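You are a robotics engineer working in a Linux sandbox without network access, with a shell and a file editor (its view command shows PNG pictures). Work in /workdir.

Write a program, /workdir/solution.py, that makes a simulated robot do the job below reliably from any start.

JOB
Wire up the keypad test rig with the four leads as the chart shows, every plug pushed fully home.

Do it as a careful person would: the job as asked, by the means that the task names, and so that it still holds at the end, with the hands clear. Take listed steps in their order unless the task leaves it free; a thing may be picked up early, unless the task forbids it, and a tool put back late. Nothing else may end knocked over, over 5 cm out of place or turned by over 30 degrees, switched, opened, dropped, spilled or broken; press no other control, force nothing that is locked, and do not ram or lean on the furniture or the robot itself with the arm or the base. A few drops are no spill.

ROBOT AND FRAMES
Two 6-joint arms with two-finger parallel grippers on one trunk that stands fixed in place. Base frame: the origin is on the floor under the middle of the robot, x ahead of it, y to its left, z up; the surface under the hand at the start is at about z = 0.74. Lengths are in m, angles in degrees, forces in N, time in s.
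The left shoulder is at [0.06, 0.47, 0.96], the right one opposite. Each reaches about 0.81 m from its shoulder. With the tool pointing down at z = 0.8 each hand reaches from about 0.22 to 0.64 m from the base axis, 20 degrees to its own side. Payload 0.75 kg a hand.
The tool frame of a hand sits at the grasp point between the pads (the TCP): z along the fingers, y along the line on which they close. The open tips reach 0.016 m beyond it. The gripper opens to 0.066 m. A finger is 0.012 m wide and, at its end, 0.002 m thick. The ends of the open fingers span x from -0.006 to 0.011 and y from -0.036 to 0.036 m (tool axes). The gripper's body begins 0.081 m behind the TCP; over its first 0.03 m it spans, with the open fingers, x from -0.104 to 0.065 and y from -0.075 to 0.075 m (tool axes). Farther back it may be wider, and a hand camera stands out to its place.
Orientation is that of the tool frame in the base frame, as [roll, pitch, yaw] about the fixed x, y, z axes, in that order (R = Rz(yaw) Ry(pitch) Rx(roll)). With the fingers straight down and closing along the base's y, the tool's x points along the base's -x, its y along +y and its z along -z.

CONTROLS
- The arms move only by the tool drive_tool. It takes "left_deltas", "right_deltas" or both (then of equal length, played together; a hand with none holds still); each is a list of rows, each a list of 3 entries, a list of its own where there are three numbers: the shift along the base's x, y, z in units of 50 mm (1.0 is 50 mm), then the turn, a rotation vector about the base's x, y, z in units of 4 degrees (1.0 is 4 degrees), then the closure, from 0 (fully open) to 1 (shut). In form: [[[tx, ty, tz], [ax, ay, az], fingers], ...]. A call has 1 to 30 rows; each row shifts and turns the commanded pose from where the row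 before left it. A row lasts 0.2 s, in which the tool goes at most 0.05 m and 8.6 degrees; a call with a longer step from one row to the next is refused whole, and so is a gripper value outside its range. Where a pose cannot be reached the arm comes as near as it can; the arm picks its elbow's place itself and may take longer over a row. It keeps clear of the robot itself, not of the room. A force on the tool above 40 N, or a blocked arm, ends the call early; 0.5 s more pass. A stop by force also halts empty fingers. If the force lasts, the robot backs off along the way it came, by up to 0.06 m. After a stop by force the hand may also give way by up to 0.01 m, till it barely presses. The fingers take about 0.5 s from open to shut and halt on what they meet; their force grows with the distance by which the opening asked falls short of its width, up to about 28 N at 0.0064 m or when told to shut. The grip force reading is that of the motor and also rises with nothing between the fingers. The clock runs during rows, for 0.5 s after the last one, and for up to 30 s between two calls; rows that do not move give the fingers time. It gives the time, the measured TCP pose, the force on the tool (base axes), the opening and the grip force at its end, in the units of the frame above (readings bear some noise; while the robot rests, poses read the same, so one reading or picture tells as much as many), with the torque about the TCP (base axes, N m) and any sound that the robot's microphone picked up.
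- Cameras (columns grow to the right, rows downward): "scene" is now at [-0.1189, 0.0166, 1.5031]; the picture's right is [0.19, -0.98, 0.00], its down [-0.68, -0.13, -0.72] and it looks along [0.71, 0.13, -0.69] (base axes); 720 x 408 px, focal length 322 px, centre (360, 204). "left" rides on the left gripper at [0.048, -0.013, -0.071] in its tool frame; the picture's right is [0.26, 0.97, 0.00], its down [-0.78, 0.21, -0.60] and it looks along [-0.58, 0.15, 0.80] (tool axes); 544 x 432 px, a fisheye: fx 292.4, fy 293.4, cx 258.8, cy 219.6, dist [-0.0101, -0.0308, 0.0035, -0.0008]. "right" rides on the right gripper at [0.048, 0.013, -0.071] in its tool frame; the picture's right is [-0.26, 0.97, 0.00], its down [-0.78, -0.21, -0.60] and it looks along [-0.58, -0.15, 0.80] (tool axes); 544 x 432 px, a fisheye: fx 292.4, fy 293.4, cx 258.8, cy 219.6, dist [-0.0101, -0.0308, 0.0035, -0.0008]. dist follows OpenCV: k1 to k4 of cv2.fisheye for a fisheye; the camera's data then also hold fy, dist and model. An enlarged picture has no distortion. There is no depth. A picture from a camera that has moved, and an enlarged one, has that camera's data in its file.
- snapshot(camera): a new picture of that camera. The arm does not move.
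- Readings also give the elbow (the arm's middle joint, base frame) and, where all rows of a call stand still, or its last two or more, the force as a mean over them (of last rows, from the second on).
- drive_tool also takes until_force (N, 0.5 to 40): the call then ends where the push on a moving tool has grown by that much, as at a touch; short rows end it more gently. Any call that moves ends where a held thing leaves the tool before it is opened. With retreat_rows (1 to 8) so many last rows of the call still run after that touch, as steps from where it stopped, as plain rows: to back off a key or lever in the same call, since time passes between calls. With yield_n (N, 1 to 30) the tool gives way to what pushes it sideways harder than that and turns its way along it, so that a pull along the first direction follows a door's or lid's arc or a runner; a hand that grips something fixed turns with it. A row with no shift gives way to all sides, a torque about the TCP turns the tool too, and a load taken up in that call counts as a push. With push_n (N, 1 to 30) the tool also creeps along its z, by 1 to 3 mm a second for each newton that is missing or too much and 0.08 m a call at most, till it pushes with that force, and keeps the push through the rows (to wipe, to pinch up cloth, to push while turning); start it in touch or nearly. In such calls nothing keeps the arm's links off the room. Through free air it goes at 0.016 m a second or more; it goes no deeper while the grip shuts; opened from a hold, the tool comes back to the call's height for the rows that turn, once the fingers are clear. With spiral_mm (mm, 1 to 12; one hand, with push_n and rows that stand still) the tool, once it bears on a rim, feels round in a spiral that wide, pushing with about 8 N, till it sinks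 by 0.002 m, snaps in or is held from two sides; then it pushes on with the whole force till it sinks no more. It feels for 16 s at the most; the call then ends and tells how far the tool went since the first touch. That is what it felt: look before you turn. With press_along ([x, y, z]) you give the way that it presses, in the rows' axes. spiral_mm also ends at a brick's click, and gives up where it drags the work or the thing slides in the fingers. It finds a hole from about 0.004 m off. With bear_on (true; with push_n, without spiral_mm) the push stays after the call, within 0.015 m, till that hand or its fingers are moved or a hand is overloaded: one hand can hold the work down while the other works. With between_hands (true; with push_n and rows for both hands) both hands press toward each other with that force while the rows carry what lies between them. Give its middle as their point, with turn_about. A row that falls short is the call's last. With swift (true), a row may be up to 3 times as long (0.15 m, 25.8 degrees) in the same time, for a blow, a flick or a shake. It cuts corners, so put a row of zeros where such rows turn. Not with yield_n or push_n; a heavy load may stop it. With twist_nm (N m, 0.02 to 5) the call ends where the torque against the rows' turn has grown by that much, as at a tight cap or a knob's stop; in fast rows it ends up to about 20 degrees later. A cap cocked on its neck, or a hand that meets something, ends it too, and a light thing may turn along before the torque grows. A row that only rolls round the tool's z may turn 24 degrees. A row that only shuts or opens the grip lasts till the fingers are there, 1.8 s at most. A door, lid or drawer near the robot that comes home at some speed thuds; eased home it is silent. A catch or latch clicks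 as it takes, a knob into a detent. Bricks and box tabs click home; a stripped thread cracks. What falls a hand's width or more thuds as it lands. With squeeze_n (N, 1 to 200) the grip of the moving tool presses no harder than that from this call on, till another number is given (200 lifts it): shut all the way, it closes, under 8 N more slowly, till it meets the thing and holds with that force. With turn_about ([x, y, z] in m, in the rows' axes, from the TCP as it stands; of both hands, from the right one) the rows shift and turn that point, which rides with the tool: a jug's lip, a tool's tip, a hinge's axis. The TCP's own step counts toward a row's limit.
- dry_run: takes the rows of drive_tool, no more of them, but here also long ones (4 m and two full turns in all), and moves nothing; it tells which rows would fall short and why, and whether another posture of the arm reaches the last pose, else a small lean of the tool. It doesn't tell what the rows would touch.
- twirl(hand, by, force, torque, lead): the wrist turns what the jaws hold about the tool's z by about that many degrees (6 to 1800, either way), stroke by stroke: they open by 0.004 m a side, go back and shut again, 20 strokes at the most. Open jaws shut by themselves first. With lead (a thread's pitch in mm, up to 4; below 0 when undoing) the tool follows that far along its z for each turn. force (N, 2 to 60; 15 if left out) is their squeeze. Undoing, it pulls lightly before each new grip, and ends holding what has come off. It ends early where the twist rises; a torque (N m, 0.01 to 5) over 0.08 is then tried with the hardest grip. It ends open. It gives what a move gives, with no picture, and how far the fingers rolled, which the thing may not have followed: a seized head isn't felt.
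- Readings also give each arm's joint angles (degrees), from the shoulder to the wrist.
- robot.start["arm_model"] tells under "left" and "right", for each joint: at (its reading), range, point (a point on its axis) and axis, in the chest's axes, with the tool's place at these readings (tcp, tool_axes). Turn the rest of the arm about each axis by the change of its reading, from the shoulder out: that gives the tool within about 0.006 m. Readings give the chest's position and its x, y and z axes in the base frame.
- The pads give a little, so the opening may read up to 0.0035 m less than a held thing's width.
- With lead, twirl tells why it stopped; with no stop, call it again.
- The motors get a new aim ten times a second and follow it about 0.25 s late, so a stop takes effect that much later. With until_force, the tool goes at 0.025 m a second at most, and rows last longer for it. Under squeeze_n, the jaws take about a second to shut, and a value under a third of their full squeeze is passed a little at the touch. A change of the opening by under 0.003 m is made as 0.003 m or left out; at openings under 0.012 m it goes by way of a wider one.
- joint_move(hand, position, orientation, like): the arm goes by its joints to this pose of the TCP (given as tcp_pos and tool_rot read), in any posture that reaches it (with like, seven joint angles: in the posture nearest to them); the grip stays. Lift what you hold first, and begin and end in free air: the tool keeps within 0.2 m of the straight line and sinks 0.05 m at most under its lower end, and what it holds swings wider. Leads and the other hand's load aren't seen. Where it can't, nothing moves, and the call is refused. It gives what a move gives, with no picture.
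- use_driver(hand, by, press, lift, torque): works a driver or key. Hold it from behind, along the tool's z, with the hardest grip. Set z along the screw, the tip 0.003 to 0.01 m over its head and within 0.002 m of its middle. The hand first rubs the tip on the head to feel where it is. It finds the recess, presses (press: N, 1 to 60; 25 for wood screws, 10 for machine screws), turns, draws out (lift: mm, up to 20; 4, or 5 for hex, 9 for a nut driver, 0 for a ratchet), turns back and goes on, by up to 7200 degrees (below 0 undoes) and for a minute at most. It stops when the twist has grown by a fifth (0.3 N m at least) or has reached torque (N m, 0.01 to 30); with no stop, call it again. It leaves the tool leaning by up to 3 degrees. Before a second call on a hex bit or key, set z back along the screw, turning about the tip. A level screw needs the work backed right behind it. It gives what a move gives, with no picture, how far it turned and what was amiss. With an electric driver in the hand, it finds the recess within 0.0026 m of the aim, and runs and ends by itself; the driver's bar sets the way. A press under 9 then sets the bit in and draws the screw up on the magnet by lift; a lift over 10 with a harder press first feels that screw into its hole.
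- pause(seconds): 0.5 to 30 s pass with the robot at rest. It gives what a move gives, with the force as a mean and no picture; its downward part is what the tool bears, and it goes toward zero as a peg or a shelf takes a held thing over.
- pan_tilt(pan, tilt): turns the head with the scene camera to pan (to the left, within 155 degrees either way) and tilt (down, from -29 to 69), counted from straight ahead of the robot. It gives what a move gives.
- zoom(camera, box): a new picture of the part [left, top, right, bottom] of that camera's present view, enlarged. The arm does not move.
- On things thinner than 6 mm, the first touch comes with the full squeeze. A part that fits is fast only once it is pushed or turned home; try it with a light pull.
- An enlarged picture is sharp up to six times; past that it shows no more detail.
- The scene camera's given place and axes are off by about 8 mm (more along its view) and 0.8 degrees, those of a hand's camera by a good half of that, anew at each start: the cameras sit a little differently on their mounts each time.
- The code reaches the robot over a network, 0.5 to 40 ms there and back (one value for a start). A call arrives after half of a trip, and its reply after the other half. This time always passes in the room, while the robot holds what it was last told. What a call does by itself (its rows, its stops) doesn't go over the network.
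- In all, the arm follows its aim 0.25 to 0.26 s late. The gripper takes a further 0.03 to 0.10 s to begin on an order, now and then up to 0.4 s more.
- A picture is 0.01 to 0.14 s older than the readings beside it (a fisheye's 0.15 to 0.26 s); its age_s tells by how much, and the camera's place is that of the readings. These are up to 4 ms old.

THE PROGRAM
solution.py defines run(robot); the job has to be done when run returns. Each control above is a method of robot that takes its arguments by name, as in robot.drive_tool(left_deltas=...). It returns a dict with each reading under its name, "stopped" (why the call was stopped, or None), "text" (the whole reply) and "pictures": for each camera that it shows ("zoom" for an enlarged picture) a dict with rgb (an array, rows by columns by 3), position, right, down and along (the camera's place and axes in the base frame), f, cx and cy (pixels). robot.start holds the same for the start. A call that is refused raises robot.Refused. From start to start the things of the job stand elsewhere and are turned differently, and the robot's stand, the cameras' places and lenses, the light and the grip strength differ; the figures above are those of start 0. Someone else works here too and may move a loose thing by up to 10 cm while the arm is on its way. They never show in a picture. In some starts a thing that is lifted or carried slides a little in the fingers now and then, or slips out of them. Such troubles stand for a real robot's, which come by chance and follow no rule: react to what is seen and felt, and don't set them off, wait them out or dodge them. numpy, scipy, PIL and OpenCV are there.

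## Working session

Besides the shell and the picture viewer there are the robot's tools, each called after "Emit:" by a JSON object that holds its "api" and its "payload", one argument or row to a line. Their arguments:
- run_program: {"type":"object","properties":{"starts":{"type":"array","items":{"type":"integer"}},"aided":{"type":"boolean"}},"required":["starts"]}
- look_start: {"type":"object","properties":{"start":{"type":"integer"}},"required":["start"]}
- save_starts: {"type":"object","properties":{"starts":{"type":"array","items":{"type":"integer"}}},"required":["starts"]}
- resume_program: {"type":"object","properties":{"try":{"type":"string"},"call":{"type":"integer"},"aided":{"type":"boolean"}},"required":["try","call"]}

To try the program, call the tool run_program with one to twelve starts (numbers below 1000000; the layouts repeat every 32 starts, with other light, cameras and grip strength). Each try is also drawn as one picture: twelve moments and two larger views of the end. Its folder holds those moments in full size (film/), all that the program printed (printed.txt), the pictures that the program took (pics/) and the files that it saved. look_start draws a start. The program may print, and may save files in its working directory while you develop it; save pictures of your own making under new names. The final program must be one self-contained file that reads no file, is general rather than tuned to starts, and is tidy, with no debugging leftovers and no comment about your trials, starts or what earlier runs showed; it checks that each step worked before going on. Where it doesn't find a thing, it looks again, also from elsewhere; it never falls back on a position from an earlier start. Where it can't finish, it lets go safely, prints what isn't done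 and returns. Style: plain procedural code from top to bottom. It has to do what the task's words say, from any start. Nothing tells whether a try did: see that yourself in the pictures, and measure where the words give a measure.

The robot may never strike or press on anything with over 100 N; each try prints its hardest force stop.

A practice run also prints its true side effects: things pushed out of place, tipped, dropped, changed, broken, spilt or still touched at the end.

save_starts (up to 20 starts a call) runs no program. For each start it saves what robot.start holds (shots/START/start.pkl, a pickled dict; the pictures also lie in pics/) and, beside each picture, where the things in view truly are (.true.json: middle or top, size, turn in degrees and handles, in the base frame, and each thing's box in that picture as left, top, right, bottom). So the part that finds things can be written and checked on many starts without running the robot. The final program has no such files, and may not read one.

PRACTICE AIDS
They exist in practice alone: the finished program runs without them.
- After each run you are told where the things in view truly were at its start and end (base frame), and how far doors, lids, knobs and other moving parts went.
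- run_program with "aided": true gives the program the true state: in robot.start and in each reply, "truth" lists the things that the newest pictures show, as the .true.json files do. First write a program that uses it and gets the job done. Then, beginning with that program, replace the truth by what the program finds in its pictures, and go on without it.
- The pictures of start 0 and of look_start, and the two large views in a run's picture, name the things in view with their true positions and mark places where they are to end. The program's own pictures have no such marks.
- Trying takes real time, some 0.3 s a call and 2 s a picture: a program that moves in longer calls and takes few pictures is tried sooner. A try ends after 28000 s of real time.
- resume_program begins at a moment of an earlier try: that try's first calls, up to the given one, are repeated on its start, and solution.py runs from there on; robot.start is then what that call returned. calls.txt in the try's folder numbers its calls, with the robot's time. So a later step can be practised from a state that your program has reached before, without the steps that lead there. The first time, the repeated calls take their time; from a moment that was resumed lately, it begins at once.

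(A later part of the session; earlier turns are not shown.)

```bash
cd /workdir/dev; cat p1_vision.py p2_rig.py
```

```text
import functools
import itertools

import cv2
import numpy as np
from scipy.optimize import least_squares
from scipy.spatial.transform import Rotation
from scipy.stats import theilslopes

TABLE_Z = 0.74
UP = np.array([0.0, 0.0, 1.0])
# Log chroma (red-green, blue-yellow) of each lead against the bench top.
HUES = {"red": (0.78, -0.34), "yellow": (0.11, -0.95), "green": (-0.56, 0.04), "blue": (-0.52, 0.96)}
# Plug frame: origin in the front of the body, x toward the tip, y across, z up.
PLUGS = {
    "red": dict(flat=False, half=(0.006, 0.006), pin=0.010, cable=0.32, sway=(0, 0.4), play=0.001),
    "green": dict(flat=False, half=(0.006, 0.006), pin=0.014, cable=0.43, sway=(1, 1), play=0.00085),
    "yellow": dict(flat=True, half=(0.008, 0.0065), pin=0.013, cable=0.43, sway=(1, 1), play=0.00085),
    "blue": dict(flat=True, half=(0.008, 0.0065), pin=0.013, cable=0.5, sway=(1, 1), play=0.00085),
}
BODY, SLEEVE = 0.028, 0.010


def debug(*a, **k): HOOK[0](*a, **k)  # DEV
from dbg import pp, extra  # DEV
HOOK = [lambda *a, **k: None]  # DEV


def turn(vector):
    return Rotation.from_rotvec(vector).as_matrix()


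def turn_vector(matrix):
    return Rotation.from_matrix(matrix).as_rotvec()


def frame(rotation, origin):
    pose = np.eye(4)
    pose[:3, :3], pose[:3, 3] = rotation, origin
    return pose


def apply(pose, points):
    return np.asarray(points, float) @ pose[:3, :3].T + pose[:3, 3]


def inverse(pose):
    return frame(pose[:3, :3].T, -pose[:3, :3].T @ pose[:3, 3])


def nudged(pose, step):
    """The pose turned by step[:3] and shifted by step[3:] in its own axes."""
    return pose @ frame(turn(step[:3]), step[3:])


def camera_pose(picture):
    axes = np.column_stack([picture["right"], picture["down"], picture["along"]])
    u, _, vt = np.linalg.svd(axes)
    return frame(u @ vt, picture["position"])


def project(picture, points):
    """Pixels of points that are given in the camera's axes."""
    points = np.asarray(points, float)
    x, y, z = points[..., 0], points[..., 1], points[..., 2]
    if picture.get("model") == "fisheye":
        side = np.maximum(np.hypot(x, y), 1e-9)
        angle = np.arctan2(side, z)
        scale = angle * np.polyval([*picture["dist"][::-1], 1.0], np.minimum(angle, 1.3) ** 2) / side
    else:
        scale = 1.0 / np.maximum(z, 1e-4)
    return np.stack([picture["cx"] - 0.5 + picture["f"] * x * scale,
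                     picture["cy"] - 0.5 + picture.get("fy", picture["f"]) * y * scale], -1)


def sample(image, pixels):
    pixels = np.clip(pixels, -100, 5000).astype(np.float32)
    return cv2.remap(image, pixels[..., 0], pixels[..., 1], cv2.INTER_LINEAR)


def chroma(rgb, bench):
    level = np.log((np.asarray(rgb, np.float32) + 8) / (np.float32(bench) + 8))
    return np.stack([level[..., 0] - level[..., 1], level[..., 2] - (level[..., 0] + level[..., 1]) / 2], -1)


def colour_score(rgb, bench, colour):
    """About 1 on a lead of this colour, 0 or less on everything else."""
    hue = np.float32(HUES[colour])
    seen = chroma(rgb, bench)
    along = seen @ hue / (hue @ hue)
    across = np.abs(seen @ np.float32([hue[1], -hue[0]])) / (hue @ hue)
    return np.clip(along - 1.5 * np.maximum(across - 0.15 * np.maximum(along, 0) - 0.08, 0), 0, 1)


def pixel_ray(picture, u, v):
    """Direction of a pixel of an undistorted picture, in the camera's axes."""
    ray = np.array([(u + 0.5 - picture["cx"]) / picture["f"], (v + 0.5 - picture["cy"]) / picture["f"], 1.0])
    return ray / np.linalg.norm(ray)


def ring(x, radius, count=32):
    angle = np.arange(count) * 2 * np.pi / count
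    return np.stack([np.full(count, x), radius * np.cos(angle), radius * np.sin(angle)], -1)


def plug_shape(colour):
    """Convex parts of a plug: those whose outline counts (body, sleeve) and those that hide it (cable)."""
    half = PLUGS[colour]["half"]
    if PLUGS[colour]["flat"]:
        rounding = 0.0016
        ball = np.array([[x, y, z] for x in range(3) for y in range(3) for z in range(3) if x + y + z], float)
        corner = np.array([BODY / 2, *half]) + rounding * (ball / np.linalg.norm(ball, axis=1, keepdims=True) - 1)
        body = np.vstack([corner * [a, b, c] for a in (-1, 1) for b in (-1, 1) for c in (-1, 1)]) - [BODY / 2, 0, 0]
    else:
        body = np.vstack([ring(0, half[0] - 0.0002), ring(-0.0002, half[0]),
                          ring(0.0005 - BODY, half[0]), ring(-BODY, half[0] - 0.0005)])
    end = -BODY - SLEEVE
    return [body, np.vstack([ring(-BODY, 0.00385), ring(end, 0.003)])], [np.vstack([ring(end, 0.0024), ring(end - 0.01, 0.004)])]


FINGER = np.array([-0.00295, 0.00707, 0.00168, -0.342, 0.193, 0.095, 0.461])


def finger_slice(gap, side, back):
    front, rear, thick, to_front, to_rear, to_inner, to_outer = FINGER
    return [[x, side * (gap / 2 + y), 0.016 - back] for x in (front + to_front * back, rear + to_rear * back)
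            for y in (to_inner * back, thick + to_outer * back)]


def finger_shape(gap):
    """Convex parts of the fingers in the tool frame: their ends, and what lies behind these."""
    return [[np.array(finger_slice(gap, side, a) + finger_slice(gap, side, b)) for side in (-1, 1)]
            for a, b in ((0.0, 0.025), (0.022, 0.068))]


def outline(picture, shape, pose, spacing):
    """Points of a shape that lie on its outline in the picture, and the outward normals there."""
    parts = shape[0] + shape[1]
    pixels = [project(picture, apply(pose, part)).astype(np.float32) for part in parts]
    hulls = [cv2.convexHull(p, returnPoints=False).ravel() for p in pixels]
    points, normals = [], []
    for k in range(len(shape[0])):
        corners, flat = parts[k][hulls[k]], pixels[k][hulls[k]]
        edges = np.roll(flat, -1, 0) - flat
        lengths = np.linalg.norm(edges, axis=1) + 1e-6
        ends = np.cumsum(lengths)
        for s in np.arange(0, min(ends[-1], 600 * spacing), spacing):
            i = np.searchsorted(ends, s)
            share = 1 - (ends[i] - s) / lengths[i]
            at = tuple(float(v) for v in flat[i] + share * edges[i])
            if all(cv2.pointPolygonTest(pixels[j][hulls[j]], at, True) < -spacing / 2
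                   for j in range(len(parts)) if j != k):
                points.append(corners[i] + share * (corners[(i + 1) % len(corners)] - corners[i]))
                normals.append(np.array([edges[i][1], -edges[i][0]]) / lengths[i])
    return np.reshape(points, (-1, 3)), np.reshape(normals, (-1, 2))


def find_edges(rgb, score, pixels, normals, reach):
    """Along each normal, where the score drops; and whether it does so clearly."""
    steps = np.arange(-reach - 4, reach + 5)
    lines = pixels[:, None] + steps[None, :, None] * normals[:, None]
    drop = cv2.filter2D(sample(score, lines), -1, np.float32([[1, 1, 1, 1, 0, -1, -1, -1, -1]]) / 4)
    best = (drop[:, 4:-4] * (1 - 0.3 * np.abs(steps[4:-4]) / reach)).argmax(1) + 4
    change = np.linalg.norm(np.gradient(sample(rgb, lines), axis=1), axis=2)
    weight = change ** 3 * (np.abs(np.arange(len(steps)) - best[:, None]) <= 3) + 1e-9
    found = pixels + ((weight * steps).sum(1) / weight.sum(1))[:, None] * normals
    inside = (found > 4).all(1) & (found < np.array(rgb.shape[1::-1]) - 5).all(1)
    return found, (drop[np.arange(len(pixels)), best] > 0.25) & inside


def fit_shape(picture, score, shape, guess, sigma, reaches=(0.003, 0.0015, 0.0008, 0.0005)):
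    """Pose of a shape in the camera from its outline, and the share of the outline that fits."""
    rgb = cv2.GaussianBlur(picture["rgb"].astype(np.float32), (0, 0), 0.8)
    score = cv2.GaussianBlur(score, (0, 0), 0.8)
    step, share = np.zeros(6), 0.0
    per_metre = picture["f"] / np.linalg.norm(guess[:3, 3])
    for reach in reaches:
        pose = nudged(guess, step)
        points, normals = outline(picture, shape, pose, max(2.0, 0.0005 * per_metre))
        if len(points) < 12:
            return guess, 0.0
        found, clear = find_edges(rgb, score, project(picture, apply(pose, points)), normals,
                                  max(2, int(reach * per_metre)))
        if clear.sum() < 10:
            return guess, 0.0

        def miss(trial):
            return ((project(picture, apply(nudged(guess, trial), points)) - found) * normals).sum(1)[clear] / per_metre

        soft = max(reach / 4, 0.00012)

        def costs(trial):
            misses = miss(trial) / soft
            return np.r_[np.sign(misses) * np.sqrt(np.log1p(misses ** 2)) * soft / 0.0003, trial / sigma]

        step = least_squares(costs, step, x_scale=[0.05] * 3 + [0.001] * 3).x
        share = (np.abs(miss(step)) < max(0.0004, 1.2 / per_metre)).sum() / len(points)
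    return nudged(guess, step), share


def silhouette(picture, parts, pose):
    mask = np.zeros(picture["rgb"].shape[:2], np.uint8)
    for part in parts:
        hull = cv2.convexHull(np.clip(project(picture, apply(pose, part)), -2000, 3000).astype(np.float32))
        cv2.fillConvexPoly(mask, np.round(hull).astype(np.int32), 1)
    return mask


def spot_shape(picture, score, shape, guess):
    """The guess swung about the camera to where the score shows the shape best, and how well it does."""
    filled, hidden = [silhouette(picture, parts, guess)[::2, ::2] for parts in shape]
    if filled.sum() < 20:
        return guess, 0.0
    margin = max(2, int(0.0015 * picture["f"] / np.linalg.norm(guess[:3, 3])))
    around = cv2.dilate(filled, cv2.getStructuringElement(cv2.MORPH_ELLIPSE, (2 * margin + 1,) * 2)) > (filled | hidden)
    x, y, w, h = cv2.boundingRect(filled | around)
    kernel = (filled / filled.sum() - 0.7 * around / around.sum())[y:y + h, x:x + w].astype(np.float32)
    match = cv2.filter2D(np.clip(score[::2, ::2] / 0.6, 0, 1), -1, kernel, borderType=cv2.BORDER_CONSTANT)
    _, best, _, at = cv2.minMaxLoc(match)
    swing = np.cross(pixel_ray(picture, 2 * (x + w // 2), 2 * (y + h // 2)), pixel_ray(picture, 2 * at[0], 2 * at[1]))
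    return frame(guess[:3, :3], turn(swing) @ guess[:3, 3]), best
from p1_vision import *

# Rig frame: origin on the fixture's front, midway along its row of sockets; x into the boxes, z up.
SOCKET_HEIGHT = 0.045
SOCKETS = {"A": 0.328, "B": 0.276, "C": 0.224, "TRIG": 0.172, "ROWS": 0.078, "COLS": 0.026,
           "START": -0.026, "LAMP": -0.078, "5 V": -0.169, "12 V": -0.221}
SOCKET_RADIUS = {"TRIG": 0.0022, "START": 0.0022, "LAMP": 0.0034, "5 V": 0.0034, "12 V": 0.0034}
# Middle, width, top, paint, ink, and the print (text, left, right, top, bottom in mm from the middle).
BOXES = [
    (0.250, 0.230, 0.079, (155, 158, 150), (35, 35, 33),
     [("MATRIX", -70.2, -5, 73.2, 60.8), ("TESTER", 0.4, 70.1, 73.2, 60.8), ("", -57.5, 57.5, 54.4, 34.1),
      ("A", -83, -73, 27.5, 16.6), ("B", -30.7, -20.8, 27.5, 16.6), ("C", 21, 30.8, 27.5, 16.6),
      ("TRIG", 60.2, 95.3, 27.5, 16.6)]),
    (0.0, 0.230, 0.056, (45, 78, 120), (200, 200, 195),
     [("KEYPAD", -77.9, -5.3, 49, 35.6), ("FIXTURE", 1.6, 78.2, 49, 35.6), ("ROWS", -98.7, -56.7, 27.3, 16.7),
      ("COLS", -46.3, -5.3, 27.5, 16.5), ("START", 5.1, 47.6, 27.1, 17.1), ("LAMP", 57.5, 99.4, 27.5, 16.5)]),
    (-0.195, 0.120, 0.067, (52, 52, 54), (200, 200, 195),
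     [("LAMP", -49.2, -10.1, 57.4, 46.5), ("SUPPLY", -5.7, 49.2, 57.4, 46.5), ("5", -37.3, -29.4, 27.5, 16.3),
      ("V", -24.9, -14.6, 27.5, 16.3), ("12", 11.1, 27.4, 27.5, 16.1), ("V", 31.9, 42.2, 27.5, 16.1)]),
]
BOX_DEPTH = 0.13
TEXEL = 0.0005
FACE_CORNER = np.array([0.415, 0.125])
FACE_SIZE = (420, 1440)
# Places of the sockets on the chart, in widths of its blue panel from that panel's middle.
CHART_DOTS = [-1.445, -1.22, -0.99, -0.76, -0.342, -0.116, 0.116, 0.342, 0.74, 0.973]


def texel(y, z):
    return (FACE_CORNER - [y, z]) / TEXEL


def face_point(texels):
    texels = np.asarray(texels, float)
    return np.concatenate([np.zeros_like(texels[..., :1]), FACE_CORNER - texels * TEXEL], -1)


def face_view(picture, rig):
    """The picture as it falls on the plane of the box fronts; rig is the rig's pose in the camera."""
    rows, columns = np.mgrid[:FACE_SIZE[0], :FACE_SIZE[1]]
    return sample(picture["rgb"], project(picture, apply(rig, face_point(np.stack([columns, rows], -1)))))


def detail(rgb, blur=1.0):
    grey = np.log(cv2.cvtColor(rgb, cv2.COLOR_RGB2GRAY).astype(np.float32) + 25)
    return cv2.GaussianBlur(grey, (0, 0), blur) - cv2.GaussianBlur(grey, (0, 0), 6)


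def sketch_faces():
    """A drawing of the three box fronts, and the patches (column, row, half width, half height) with print."""
    fine = 4
    image = np.full((FACE_SIZE[0] * fine, FACE_SIZE[1] * fine, 3), (120, 115, 98), np.uint8)
    patches = []

    def at(y, z):
        return tuple(int(v) for v in np.round((texel(y, z) + 0.5) * fine))

    for middle, width, lid, paint, ink, words in BOXES:
        cv2.rectangle(image, at(middle + width / 2, lid), at(middle - width / 2, -SOCKET_HEIGHT), paint, -1)
        for text, left, right, top, bottom in words:
            (u0, v0), (u1, v1) = at(middle - left / 1000, top / 1000), at(middle - right / 1000, bottom / 1000)
            glyphs = np.zeros((160, 700), np.uint8) if text else np.ones((1, 1), np.uint8)
            if text:
                cv2.putText(glyphs, text, (20, 120), cv2.FONT_HERSHEY_SIMPLEX, 4, 1, 15)
            x, y, w, h = cv2.boundingRect(glyphs)
            image[v0:v1, u0:u1][cv2.resize(glyphs[y:y + h, x:x + w], (u1 - u0, v1 - v0)) > 0] = ink
            patches.append(np.array([u0 + u1, v0 + v1, u1 - u0 + 8 * fine, v1 - v0 + 8 * fine]) // (2 * fine))
    for name, y in SOCKETS.items():
        for rim, paint in ((0.0007, (150, 150, 145)), (0.0, (35, 33, 28))):
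            if name in SOCKET_RADIUS:
                cv2.circle(image, at(y, 0), round((SOCKET_RADIUS[name] + rim) / TEXEL * fine), paint, -1)
            else:
                cv2.rectangle(image, at(y + 0.0064 + rim, 0.0044 + rim), at(y - 0.0064 - rim, -0.0044 - rim), paint, -1)
        patches.append(np.array([*np.round(texel(y, 0)), *((12, 12) if name in SOCKET_RADIUS else (19, 15))], int))
    return cv2.resize(image, FACE_SIZE[::-1], interpolation=cv2.INTER_AREA), np.array(patches)


def likeness(seen, known, patch, reach):
    """How well a patch of the known face fits the seen one, for each shift up to reach texels."""
    u, v, w, h = patch
    window = cv2.getRectSubPix(seen, (int(2 * (w + reach) + 1), int(2 * (h + reach) + 1)), (float(u), float(v)))
    window = window + np.random.default_rng(0).normal(0, 0.002, window.shape).astype(np.float32)
    return cv2.matchTemplate(window, known[v - h:v + h + 1, u - w:u + w + 1], cv2.TM_CCOEFF_NORMED)


def peak(scores):
    """Height of the highest point and its offset from the middle; height 0 if it lies on the border."""
    _, best, _, (u, v) = cv2.minMaxLoc(scores)
    if not (0 < u < scores.shape[1] - 1 and 0 < v < scores.shape[0] - 1):
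        return 0.0, np.zeros(2)
    fraction = [0.5 * (a - b) / min(a - 2 * best + b, -1e-9)
                for a, b in ((scores[v, u - 1], scores[v, u + 1]), (scores[v - 1, u], scores[v + 1, u]))]
    return best, np.array([u, v]) + fraction - (np.array(scores.shape[::-1]) - 1) / 2


def match_face(picture, rig, known, patches, reach, least, blur):
    """Points of the rig that the picture shows, with their pixels."""
    height, width = picture["rgb"].shape[:2]
    pixels = project(picture, apply(rig, face_point(patches[:, :2])))
    patches = patches[((pixels > 0) & (pixels < [width, height])).all(1)]
    seen = detail(face_view(picture, rig), blur)
    maps = [likeness(seen, known, patch, reach) for patch in patches]
    if reach > 20 and maps:
        votes = sum(cv2.dilate(np.maximum(m - 0.5, 0) ** 2, np.ones((7, 7))) for m in maps)
        u, v = cv2.minMaxLoc(cv2.GaussianBlur(votes, (0, 0), 3))[3]
        near = np.hypot(*(np.mgrid[:2 * reach + 1, :2 * reach + 1] - np.array([v, u])[:, None, None])) < 12
        maps = [m - np.float32(0.5) * ~near for m in maps]
    peaks = [peak(m) for m in maps]
    found = [(patch[:2], patch[:2] + shift) for patch, (best, shift) in zip(patches, peaks) if best > least]
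    found = np.reshape(found, (-1, 2, 2))
    return face_point(found[:, 0]), project(picture, apply(rig, face_point(found[:, 1])))


def fit_faces(pictures, guess, sigma, known, patches, reaches, least, blur=1.0):
    """Pose of the rig in a camera from the print on the box fronts, and the rig's points that agree with it."""
    step = np.zeros(6)

    def pose(trial):
        return frame(turn(trial[:3]), trial[3:]) @ guess

    for reach in reaches:
        matches = [match_face(picture, pose(step), known, patches, reach, least, blur) for picture in pictures]
        points = np.vstack([m[0] for m in matches])
        if len(points) < 3:
            return guess, points[:0]

        def miss(trial):
            return np.vstack([(project(picture, apply(pose(trial), p)) - pixels) / picture["f"]
                              * np.linalg.norm(apply(guess, p), axis=1, keepdims=True)
                              for picture, (p, pixels) in zip(pictures, matches)])

        soft = 0.0002 + 0.00004 * reach

        def costs(trial):
            misses = miss(trial).ravel() / soft
            return np.r_[np.sign(misses) * np.sqrt(np.log1p(misses ** 2)) * 1.5, trial / sigma]

        step = least_squares(costs, step, x_scale=[0.02] * 3 + [0.002] * 3).x
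    return pose(step), points[np.linalg.norm(miss(step), axis=1) < 0.0008]


def spot_rig(picture, sketch):
    """Rough place of the rig in the base frame from a wide picture, and how well it fits."""
    (u0, v0), (u1, v1) = texel(0.375, 0.08).astype(int), texel(-0.265, -0.05).astype(int)
    shrink = 6
    drawing = cv2.resize(sketch[v0:v1, u0:u1], None, fx=1 / shrink, fy=1 / shrink, interpolation=cv2.INTER_AREA)
    camera = camera_pose(picture)
    best, place = 0.0, None
    for x in np.arange(0.34, 0.72, 0.02):
        rows, columns = np.mgrid[-12:drawing.shape[0] + 12, :480] * TEXEL * shrink
        top = TABLE_Z + SOCKET_HEIGHT + face_point([u0, v0])[2]
        plane = np.stack([np.full(rows.shape, x), 0.8 - columns, top - rows], -1)
        view = sample(picture["rgb"], project(picture, apply(inverse(camera), plane)))
        _, score, _, (u, v) = cv2.minMaxLoc(cv2.matchTemplate(view, drawing, cv2.TM_CCOEFF_NORMED))
        if score > best:
            ray = plane[v, u] - face_point([u0, v0]) - camera[:3, 3]
            best, place = score, camera[:3, 3] + ray * (TABLE_Z + SOCKET_HEIGHT - camera[2, 3]) / ray[2]
    return place, best


def chart_wiring(picture, rig):
    """The two sockets that the chart joins with each colour, or None if it can't be read."""
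    rows, columns = np.mgrid[-200:100, -300:300] * 0.001
    plane = np.stack([0.28 - 0.26 * rows, 0.04 - columns, 0.21 - 0.97 * rows], -1)
    view = sample(picture["rgb"], project(picture, apply(rig, plane)))
    paper = np.percentile(view[200:260, 200:400].reshape(-1, 3), 70, axis=0) * [1.02, 1.0, 0.88]
    blue = (colour_score(view, paper, "blue") > 0.4).astype(np.uint8)
    blue = cv2.morphologyEx(cv2.morphologyEx(blue, cv2.MORPH_CLOSE, np.ones((5, 5))), cv2.MORPH_OPEN, np.ones((9, 9)))
    count, _, stats, _ = cv2.connectedComponentsWithStats(blue)
    if count < 2:
        return None
    x, y, w, h, _ = stats[1 + stats[1:, 4].argmax()]
    wiring = {colour: [] for colour in HUES}
    for name, dot in zip(SOCKETS, CHART_DOTS):
        stub = cv2.getRectSubPix(view, (21, 9), (float(x + w * (0.5 + dot)), float(y + h + 0.06 * w)))
        scores = {colour: np.median(colour_score(stub, paper, colour).max(1)) for colour in HUES}
        colour = max(scores, key=scores.get)
        if scores[colour] > 0.4 and PLUGS[colour]["flat"] != (name in SOCKET_RADIUS):
            wiring[colour].append(name)
    return wiring if all(len(ends) == 2 for ends in wiring.values()) else None
```

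```bash
cd /workdir/dev; cat p2b_bench.py p3_motion.py p4_setup.py
```

```text
from p2_rig import *

# The map of the bench has a cell for each mm: rows run back from the box fronts, columns from left to right.
MAP_CORNER = np.array([0.0, 0.53])
MAP_SIZE = (345, 950)
CELL = 0.001


def map_cell(points):
    """Column and row of points of the rig frame."""
    return ((MAP_CORNER - np.asarray(points)[..., :2]) / CELL)[..., ::-1]


def map_point(column, row):
    """The point of the rig frame, at half a plug's height over the bench, that a cell shows."""
    return np.stack([MAP_CORNER[0] - row * CELL, MAP_CORNER[1] - column * CELL, 0 * row + 0.008 - SOCKET_HEIGHT], -1)


def bench_map(pictures, rig):
    """The bench from above, put together from pictures of one camera; rig is the rig's pose in that camera."""
    points = apply(rig, map_point(*np.mgrid[:MAP_SIZE[0], :MAP_SIZE[1]][::-1]))
    view, best = np.zeros((*MAP_SIZE, 3), np.uint8), np.full(MAP_SIZE, 1.0)
    for picture in pictures:
        pixels = project(picture, points)
        off_centre = np.abs(2 * pixels / picture["rgb"].shape[1::-1] - 1).max(2)
        nearer = off_centre < best
        view[nearer], best[nearer] = sample(picture["rgb"], pixels)[nearer], off_centre[nearer]
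    return view


def lead_scores(view, bench):
    scores = {colour: colour_score(cv2.GaussianBlur(view, (0, 0), 0.7), bench, colour) for colour in HUES}
    strongest = np.max(list(scores.values()), axis=0)
    for score in scores.values():
        score[(score < strongest) | (view.max(2) < 0.3 * max(bench))] = 0
        score[:5] = 0
    return scores


def plug_kernel(colour, heading):
    """Weights that give about 1 on a plug with this heading, and about a half on a piece of cable."""
    rows, columns = np.mgrid[-30:31, -30:31] * CELL
    along = -rows * np.cos(heading) - columns * np.sin(heading)
    across = np.abs(rows * np.sin(heading) - columns * np.cos(heading))
    half = PLUGS[colour]["half"][0]
    zones = [(0.55, (np.abs(along) < 0.012) & (across < half - 0.0005) & (across > 0.003)),
             (0.2, (np.abs(along) < 0.012) & (across <= 0.003)),
             (0.25, (along < -0.016) & (along > -0.03) & (across < 0.002)),
             (-0.4, (np.abs(along) < 0.014) & (across > half + 0.004) & (across < half + 0.008)),
             (-0.2, (along < -0.018) & (along > -0.026) & (across > 0.0065) & (across < 0.01)),
             (-0.4, (along > 0.018) & (along < 0.028) & (across < half))]
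    return sum(weight * zone / zone.sum() for weight, zone in zones).astype(np.float32)


def find_plugs(scores, colour):
    """Poses in the rig frame of what looks like plugs on the bench, with how well each shows."""
    lead = np.clip((scores[colour] - 0.2) / 0.35, 0, 1)
    crossing = cv2.dilate(np.max([scores[other] for other in PLUGS if other != colour], axis=0), np.ones((3, 3))) > 0.3
    lead[crossing] = cv2.morphologyEx(lead, cv2.MORPH_CLOSE, cv2.getStructuringElement(cv2.MORPH_ELLIPSE, (13, 13)))[crossing]
    headings = np.radians(np.arange(0, 360, 10))
    fits = np.array([cv2.filter2D(lead, -1, plug_kernel(colour, h), borderType=cv2.BORDER_CONSTANT) for h in headings])
    best, plugs = fits.max(0), []
    best[:7] = 0
    for _ in range(4):
        _, quality, _, (column, row) = cv2.minMaxLoc(best)
        if quality < (0.68 if plugs else 0.6):
            break
        k, r, c = np.nonzero((fits > quality - 0.06) & (best > 0))
        same = (np.hypot(r - row, c - column) < 8) & (np.cos(headings[k] - headings[fits[:, row, column].argmax()]) > 0)
        weight = (fits[k, r, c] - quality + 0.06) * same
        axes = turn(UP * np.angle(weight @ np.exp(1j * headings[k])))
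        middle = map_point(weight @ c / weight.sum(), weight @ r / weight.sum())
        plugs.append((frame(axes, middle + axes[:, 0] * BODY / 2), quality))
        front, rear = np.round(map_cell(middle + np.outer([0.008, -0.026], axes[:, 0]))).astype(int).tolist()
        cv2.line(best, front, rear, 0.0, 20)
    return plugs
from p2b_bench import *

OPEN_GAP = 0.066
FINGERS_DOWN = np.diag([-1.0, 1.0, -1.0])
JOINTS = [0, 1, 3, 4, 5, 6]
STIFFNESS = np.array([115, 210, 300, 50, 50, 40])  # N m / rad
SHOULDER = np.array([0.06, 0.47, 0.96])
ARM_LENGTH = 0.606
WRIST = np.array([0.0, 0.0, -0.2])  # in the tool frame
AHEAD = np.array([1.0, 0.0, 0.0])
state = {}


def call(control, **arguments):
    reply = getattr(state["robot"], control)(**arguments)
    state["calls"] = state.get("calls", 0) + 1  # DEV
    if "truth" in reply and reply.get("pictures"): state["truth"] = reply["truth"]  # DEV
    if "left_tcp_pos" in reply:
        state["reading"] = reply
    return reply


def read_pose(hand="left"):
    reading = state["reading"]
    return frame(Rotation.from_euler("xyz", reading[hand + "_tool_rot"], degrees=True).as_matrix(),
                 reading[hand + "_tcp_pos"])


def as_read(pose, bias):
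    """What the arm reads when the tool is at a pose of the rig frame; bias holds the turn and the shift between them."""
    return frame(bias[:3, :3] @ pose[:3, :3], pose[:3, 3] + bias[:3, 3])


def tool_pose():
    """The tool in the rig frame."""
    pose, bias = read_pose(), state["bias"]
    return frame(bias[:3, :3].T @ pose[:3, :3], pose[:3, 3] - bias[:3, 3])


def learn_bias(pose):
    """Sets the bias from the pose in the rig frame at which the tool is seen to be."""
    read = read_pose()
    state["bias"] = frame(read[:3, :3] @ pose[:3, :3].T, read[:3, 3] - pose[:3, 3])


def hand_camera():
    return tool_pose() @ inverse(state["mount"])


def tool_force():
    return np.array(state["reading"]["left_contact_force"])


def finger_gap():
    return state["reading"]["left_finger_gap"]


def arm_pose(changes):
    """The tool's pose by the arm's model with the joints turned on by so many rad, and its Jacobian."""
    model, angles = state["robot"].start["arm_model"]["left"], state["reading"]["left_joint angles"]
    link, axes, points = frame(np.eye(3), state["reading"]["chest position"]), [], []
    for joint, change in zip(JOINTS, changes):
        axis, point = np.array(model["axis"][joint]), np.array(model["point"][joint])
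        axes.append(link[:3, :3] @ axis)
        points.append(apply(link, point))
        swing = turn(axis * (np.radians(angles[joint] - model["at"][joint]) + change))
        link = link @ frame(swing, point - swing @ point)
    tool = frame(link[:3, :3], apply(link, model["tcp"]))
    return tool, np.vstack([np.cross(axes, tool[:3, 3] - points).T, np.transpose(axes)])


def wind_up(load):
    """How far the command has to lie beyond the tool for the soft joints to put this force and torque on it."""
    tool, jacobian = arm_pose(np.zeros(6))
    return difference(tool, arm_pose(jacobian.T @ load / STIFFNESS)[0])


def difference(start, goal):
    return np.r_[goal[:3, 3] - start[:3, 3], turn_vector(goal[:3, :3] @ start[:3, :3].T)]


def shifted(pose, shift):
    return frame(pose[:3, :3], pose[:3, 3] + shift)


def aim(heading, tilt, roll=0.0):
    """Tool axes with the fingers tilted toward a heading and closing across it (degrees)."""
    return Rotation.from_euler("ZXY", [heading, roll, -tilt], degrees=True).as_matrix() @ FINGERS_DOWN


def aim_angles(pose, around=0.0):
    """Heading, tilt and roll of the tool, with the heading within half a turn of a given one."""
    heading, roll, tilt = Rotation.from_matrix(pose[:3, :3] @ FINGERS_DOWN).as_euler("ZXY", degrees=True)
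    return np.array([(heading - around + 180) % 360 - 180 + around, -tilt, roll])


def posture(pose):
    """Bearing and distance of the wrist from the shoulder, and how far the tool bends down from the forearm."""
    x, y, z = offset = apply(pose, WRIST) - SHOULDER
    radius, distance = np.hypot(x, y), np.linalg.norm(offset)
    forearm = np.arccos(min(1.0, distance / ARM_LENGTH)) - np.arctan2(z, radius)
    tool = np.arctan2(-pose[2, 2], pose[:2, 2] @ offset[:2] / radius)
    return np.degrees(np.arctan2(y, x)), distance, np.degrees(tool - forearm)


def path(start, goal, pace):
    """Poses up to the goal, at most pace metres apart; the tilt gives way where the wrist would stretch and flip."""
    first, last = (aim_angles(pose, posture(pose)[0]) for pose in (start, goal))
    count = int(max(np.linalg.norm(goal[:3, 3] - start[:3, 3]) / pace, np.abs(last - first).sum() / 6)) + 1
    poses = []
    for share in np.arange(1, count + 1) / count:
        angles, place = first + share * (last - first), start[:3, 3] + share * (goal[:3, 3] - start[:3, 3])
        while angles[1] > 0 and posture(frame(aim(*angles), place))[2] < 5:
            angles[1] -= 1
        poses.append(frame(aim(*angles), place))
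    return poses


def drive(steps, hand="left", **options):
    """Plays steps (shift in m, turn in rad) with the hand's present closure."""
    rows = []
    for step in np.array(steps, float):
        parts = int(max(np.linalg.norm(step[:3]) / 0.045, np.degrees(np.linalg.norm(step[3:])) / 8)) + 1
        rows += [[(step[:3] / parts / 0.05).tolist(), (np.degrees(step[3:]) / parts / 4).tolist(), state["closure"]]] * parts
    for first in range(0, len(rows), 30):
        reply = call("drive_tool", **{hand + "_deltas": rows[first:first + 30]}, **options)
        if reply["stopped"]:
            debug("STOP", reply["stopped"][:90])
            break
    return reply


def rest(rows):
    return [np.zeros(6)] * rows


def travel(*goals, pace=0.025, hand="left"):
    """Moves the hand through poses of the base frame, reckoned from its reading; tells whether nothing stopped it."""
    poses = [read_pose(hand)]
    for goal in goals:
        poses += path(poses[-1], goal, pace)
    return not drive(list(map(difference, poses, poses[1:])) + rest(2), hand)["stopped"]


def move(*goals, pace=0.025):
    """The same for poses of the rig frame."""
    return travel(*(as_read(goal, state["bias"]) for goal in goals), pace=pace)


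def want_gap(gap):
    state["closure"] = float(np.clip(1 - gap / OPEN_GAP, 0, 1))


def set_gap(gap):
    want_gap(gap)
    drive(rest(3))


def close_up(camera, point, half):
    """An enlarged picture that shows half metres around a point given in the camera's axes."""
    lens = state["lens"][camera]
    size = np.array(lens["rgb"].shape[1::-1])
    extent = lens["f"] * half / np.linalg.norm(point) * (size / size[1] if camera == "scene" else np.ones(2))
    extent = np.minimum(extent * max(1.0, size[0] / 12 / extent[0]), size / 2)
    middle = np.clip(project(lens, point), extent, size - extent)
    return call("zoom", camera=camera, box=np.r_[middle - extent, middle + extent].round(1).tolist())["pictures"]["zoom"]
from p3_motion import *

PARKED = {"left": frame(aim(0, 0), [0.24, 0.50, 1.0]), "right": frame(aim(0, 0), [0.26, -0.38, 1.0])}
REACH = 0.578


def grasp_pose(tilt, swing=0.0, roll=0.0):
    """The tool in the frame of a plug on the bench, with the fingers' lower corners down at the bench."""
    rotation = aim(swing, tilt, roll)
    return frame(rotation, [-0.014, 0, 0] + aim(swing, 0, roll) @ [0.006, 0, 0.006] - rotation @ [0.007, 0, 0.016])


def calibrate():
    """Finds how the hand's camera sits to its fingertips, and the colour of the bench in that camera."""
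    nominal = state["mount"]
    for place in ([0.27, 0.40, 0.90], [0.30, 0.35, 0.90], [0.27, 0.30, 0.92]):
        want_gap(0.04)
        travel(frame(aim(0, 0), place))
        picture = close_up("left", apply(nominal, [0, 0, 0.008]), 0.045)
        rgb = picture["rgb"].astype(np.float32)
        bench = np.median(rgb[100:220, 140:400].reshape(-1, 3), axis=0)
        dark = np.clip(3 - 4 * rgb.mean(2) / bench.mean(), 0, 1).astype(np.float32)
        shape = finger_shape(finger_gap())
        guess, _ = spot_shape(picture, dark, shape, nominal)
        mount, share = fit_shape(picture, dark, shape, guess, np.array([0.005] * 3 + [0.01] * 3),
                                 (0.005, 0.003, 0.0015, 0.0008, 0.0005))
        debug("mount", share, (inverse(nominal) @ mount)[:3, 3] * 1000, bench)
        if share > 0.6:
            state["mount"], state["bench"]["left"] = mount, bench
            return True
    return False


def boxes_picture(rig):
    return close_up("scene", apply(rig, [-0.02, 0.08, 0]), 0.18)


def survey_rig():
    """Finds the boxes, learns their fronts and reads the chart, all with the head's camera."""
    sketch, patches = sketch_faces()
    for pan, tilt in ((12, 46), (0, 42), (25, 44), (-20, 44), (45, 44)):
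        call("pan_tilt", pan=pan, tilt=tilt)
        wide = state["lens"]["scene"] = call("snapshot", camera="scene")["pictures"]["scene"]
        place, likely = spot_rig(wide, sketch)
        if likely < 0.5:
            continue
        guess = inverse(camera_pose(wide)) @ frame(np.eye(3), place)
        pictures = [close_up("scene", apply(guess, [0, box[0], 0.02]), 0.095) for box in BOXES]
        seen, points = fit_faces(pictures, guess, np.full(6, 0.03), detail(sketch, 1.6), patches, (40, 12, 5, 4), 0.5, 1.6)
        if len(points) < 0.8 * len(patches):
            continue
        wiring = chart_wiring(close_up("scene", apply(seen, [0.28, 0.04, 0.23]), 0.2), seen)
        if wiring is None:
            continue
        face = face_view(pictures[0], seen)
        for picture, (middle, width, *_) in list(zip(pictures, BOXES))[1:]:
            column = int(texel(middle + width / 2 + 0.01, 0)[0])
            face[:, column:] = face_view(picture, seen)[:, column:]
        known = detail(face)
        printed = np.zeros(FACE_SIZE, np.uint8)
        for u, v, w, h in patches[:-len(SOCKETS)]:
            printed[v - h + 4:v + h - 3, u - w + 4:u + w - 3] = 1
        corners = cv2.goodFeaturesToTrack(known, 400, 0.02, 9, mask=printed, blockSize=9).reshape(-1, 2)
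        marks = np.vstack([np.hstack([corners.astype(int), np.full((len(corners), 2), 10)]), patches[-len(SOCKETS):]])
        sockets = {name: face_point(patch[:2] + peak(likeness(known, detail(sketch), patch, 3))[1])
                   for name, patch in zip(SOCKETS, patches[-len(SOCKETS):])}
        floor = np.stack(np.meshgrid(np.arange(-0.25, -0.03, 0.01), np.arange(-0.2, 0.35, 0.01), [-SOCKET_HEIGHT]), -1)
        state["bench"]["scene"] = np.median(sample(wide["rgb"], project(wide, apply(seen, floor[:, :, 0]))), axis=(0, 1))
        state.update(bias=frame(np.eye(3), place), rig_in_head=seen, face=face, marks=marks, sockets=sockets, wiring=wiring,
                     empty=boxes_picture(seen)["rgb"])
        state["rig0"] = state["bias"]  # DEV
        debug("rig", likely, len(points), place * 1000, len(marks), wiring)
        debug("sockets", np.array([sockets[name][1:] - [y, 0] for name, y in SOCKETS.items()]).T * 1000)
        return True
    return False


def seat_pose(name, back, roll):
    """Pose in the rig's frame of a plug whose body lies this far before a socket."""
    return frame(turn([np.radians(roll), 0, 0]), state["sockets"][name] - [back, 0, 0])


def least_roll(name, bias, grasp):
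    """How far to roll a round plug for the arm to reach its socket with neither elbow nor wrist stretched."""
    for roll in range(0, -50, -5):
        distance = posture(as_read(seat_pose(name, 0, roll) @ grasp, bias))[1]
        next_bend = posture(as_read(seat_pose(name, 0.05, roll - 5) @ grasp, bias))[2]
        if name not in SOCKET_RADIUS or distance < REACH - 0.033 or (next_bend < 11 and distance < REACH):
            break
    return roll


def best_tilt(name, bias):
    """The tilt of the fingers for a socket: less where the wrist would come near to being stretched."""
    return 26 if posture(as_read(seat_pose(name, 0.04, 0) @ grasp_pose(26), bias))[2] > 10 else 20


def local_bias(point):
    """The bias of the arm's readings as it was found nearest to a point of the rig frame."""
    return state["local"][min(state["local"], key=lambda name: abs(SOCKETS[name] - point[1]))]


def register(name, distance):
    """Looks at a socket with the empty hand, from afar and from near, to learn the bias of the arm's readings just there."""
    grasp = grasp_pose(state["tilt"][name])
    for back, up, reaches in ((distance, 0.025, (110, 16, 5)), (0.035, 0.0, (24, 8, 4))):
        move(shifted(seat_pose(name, back, least_roll(name, state["bias"], grasp)) @ grasp, UP * up))
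        guess = inverse(hand_camera())
        picture = close_up("left", apply(guess, state["sockets"][name] + [0, 0, 0.015]), 0.09)
        pose, points = fit_faces([picture], guess, np.array([0.05] * 3 + [0.02] * 3), detail(state["face"]), state["marks"],
                                 reaches, 0.7)
        debug("reg", name, 0, len(points), pp(state["bias"]), tool_force(), show=(picture, points, pose))
        if len(points) < 14:
            return
        learn_bias(inverse(pose) @ state["mount"])
        state["local"][name] = state["bias"]


def register_sockets():
    """Does so for all sockets on the chart; tells whether the hand's camera found the boxes at all."""
    want_gap(OPEN_GAP)
    state["tilt"] = {name: best_tilt(name, state["bias"]) for name in SOCKETS}
    # The leftmost socket has little print around it, so it isn't the one to begin with.
    leftmost, second, *rest_of_row = [name for name in SOCKETS if any(name in ends for ends in state["wiring"].values())]
    names = [second, leftmost, *rest_of_row]
    for distance, name in itertools.product((0.08, 0.1, 0.12), names):
        if name not in state["local"]:
            register(name, distance)
    move(shifted(tool_pose(), [-0.06, 0, 0.12]))
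    if state["local"]:
        state["local"] = {name: local_bias(state["sockets"][name]) for name in names}
    return bool(state["local"])


def begin(robot):
    state.clear()
    state.update(robot=robot, reading=robot.start, closure=0.0, lens=dict(robot.start["pictures"]), bench={}, local={},
                 snapped={}, seated={}, tried=[])
    state["mount"] = inverse(camera_pose(state["lens"]["left"])) @ read_pose()
    travel(PARKED["right"], hand="right")
    if not calibrate():
        return False
    travel(PARKED["left"])
    return survey_rig() and register_sockets()
```

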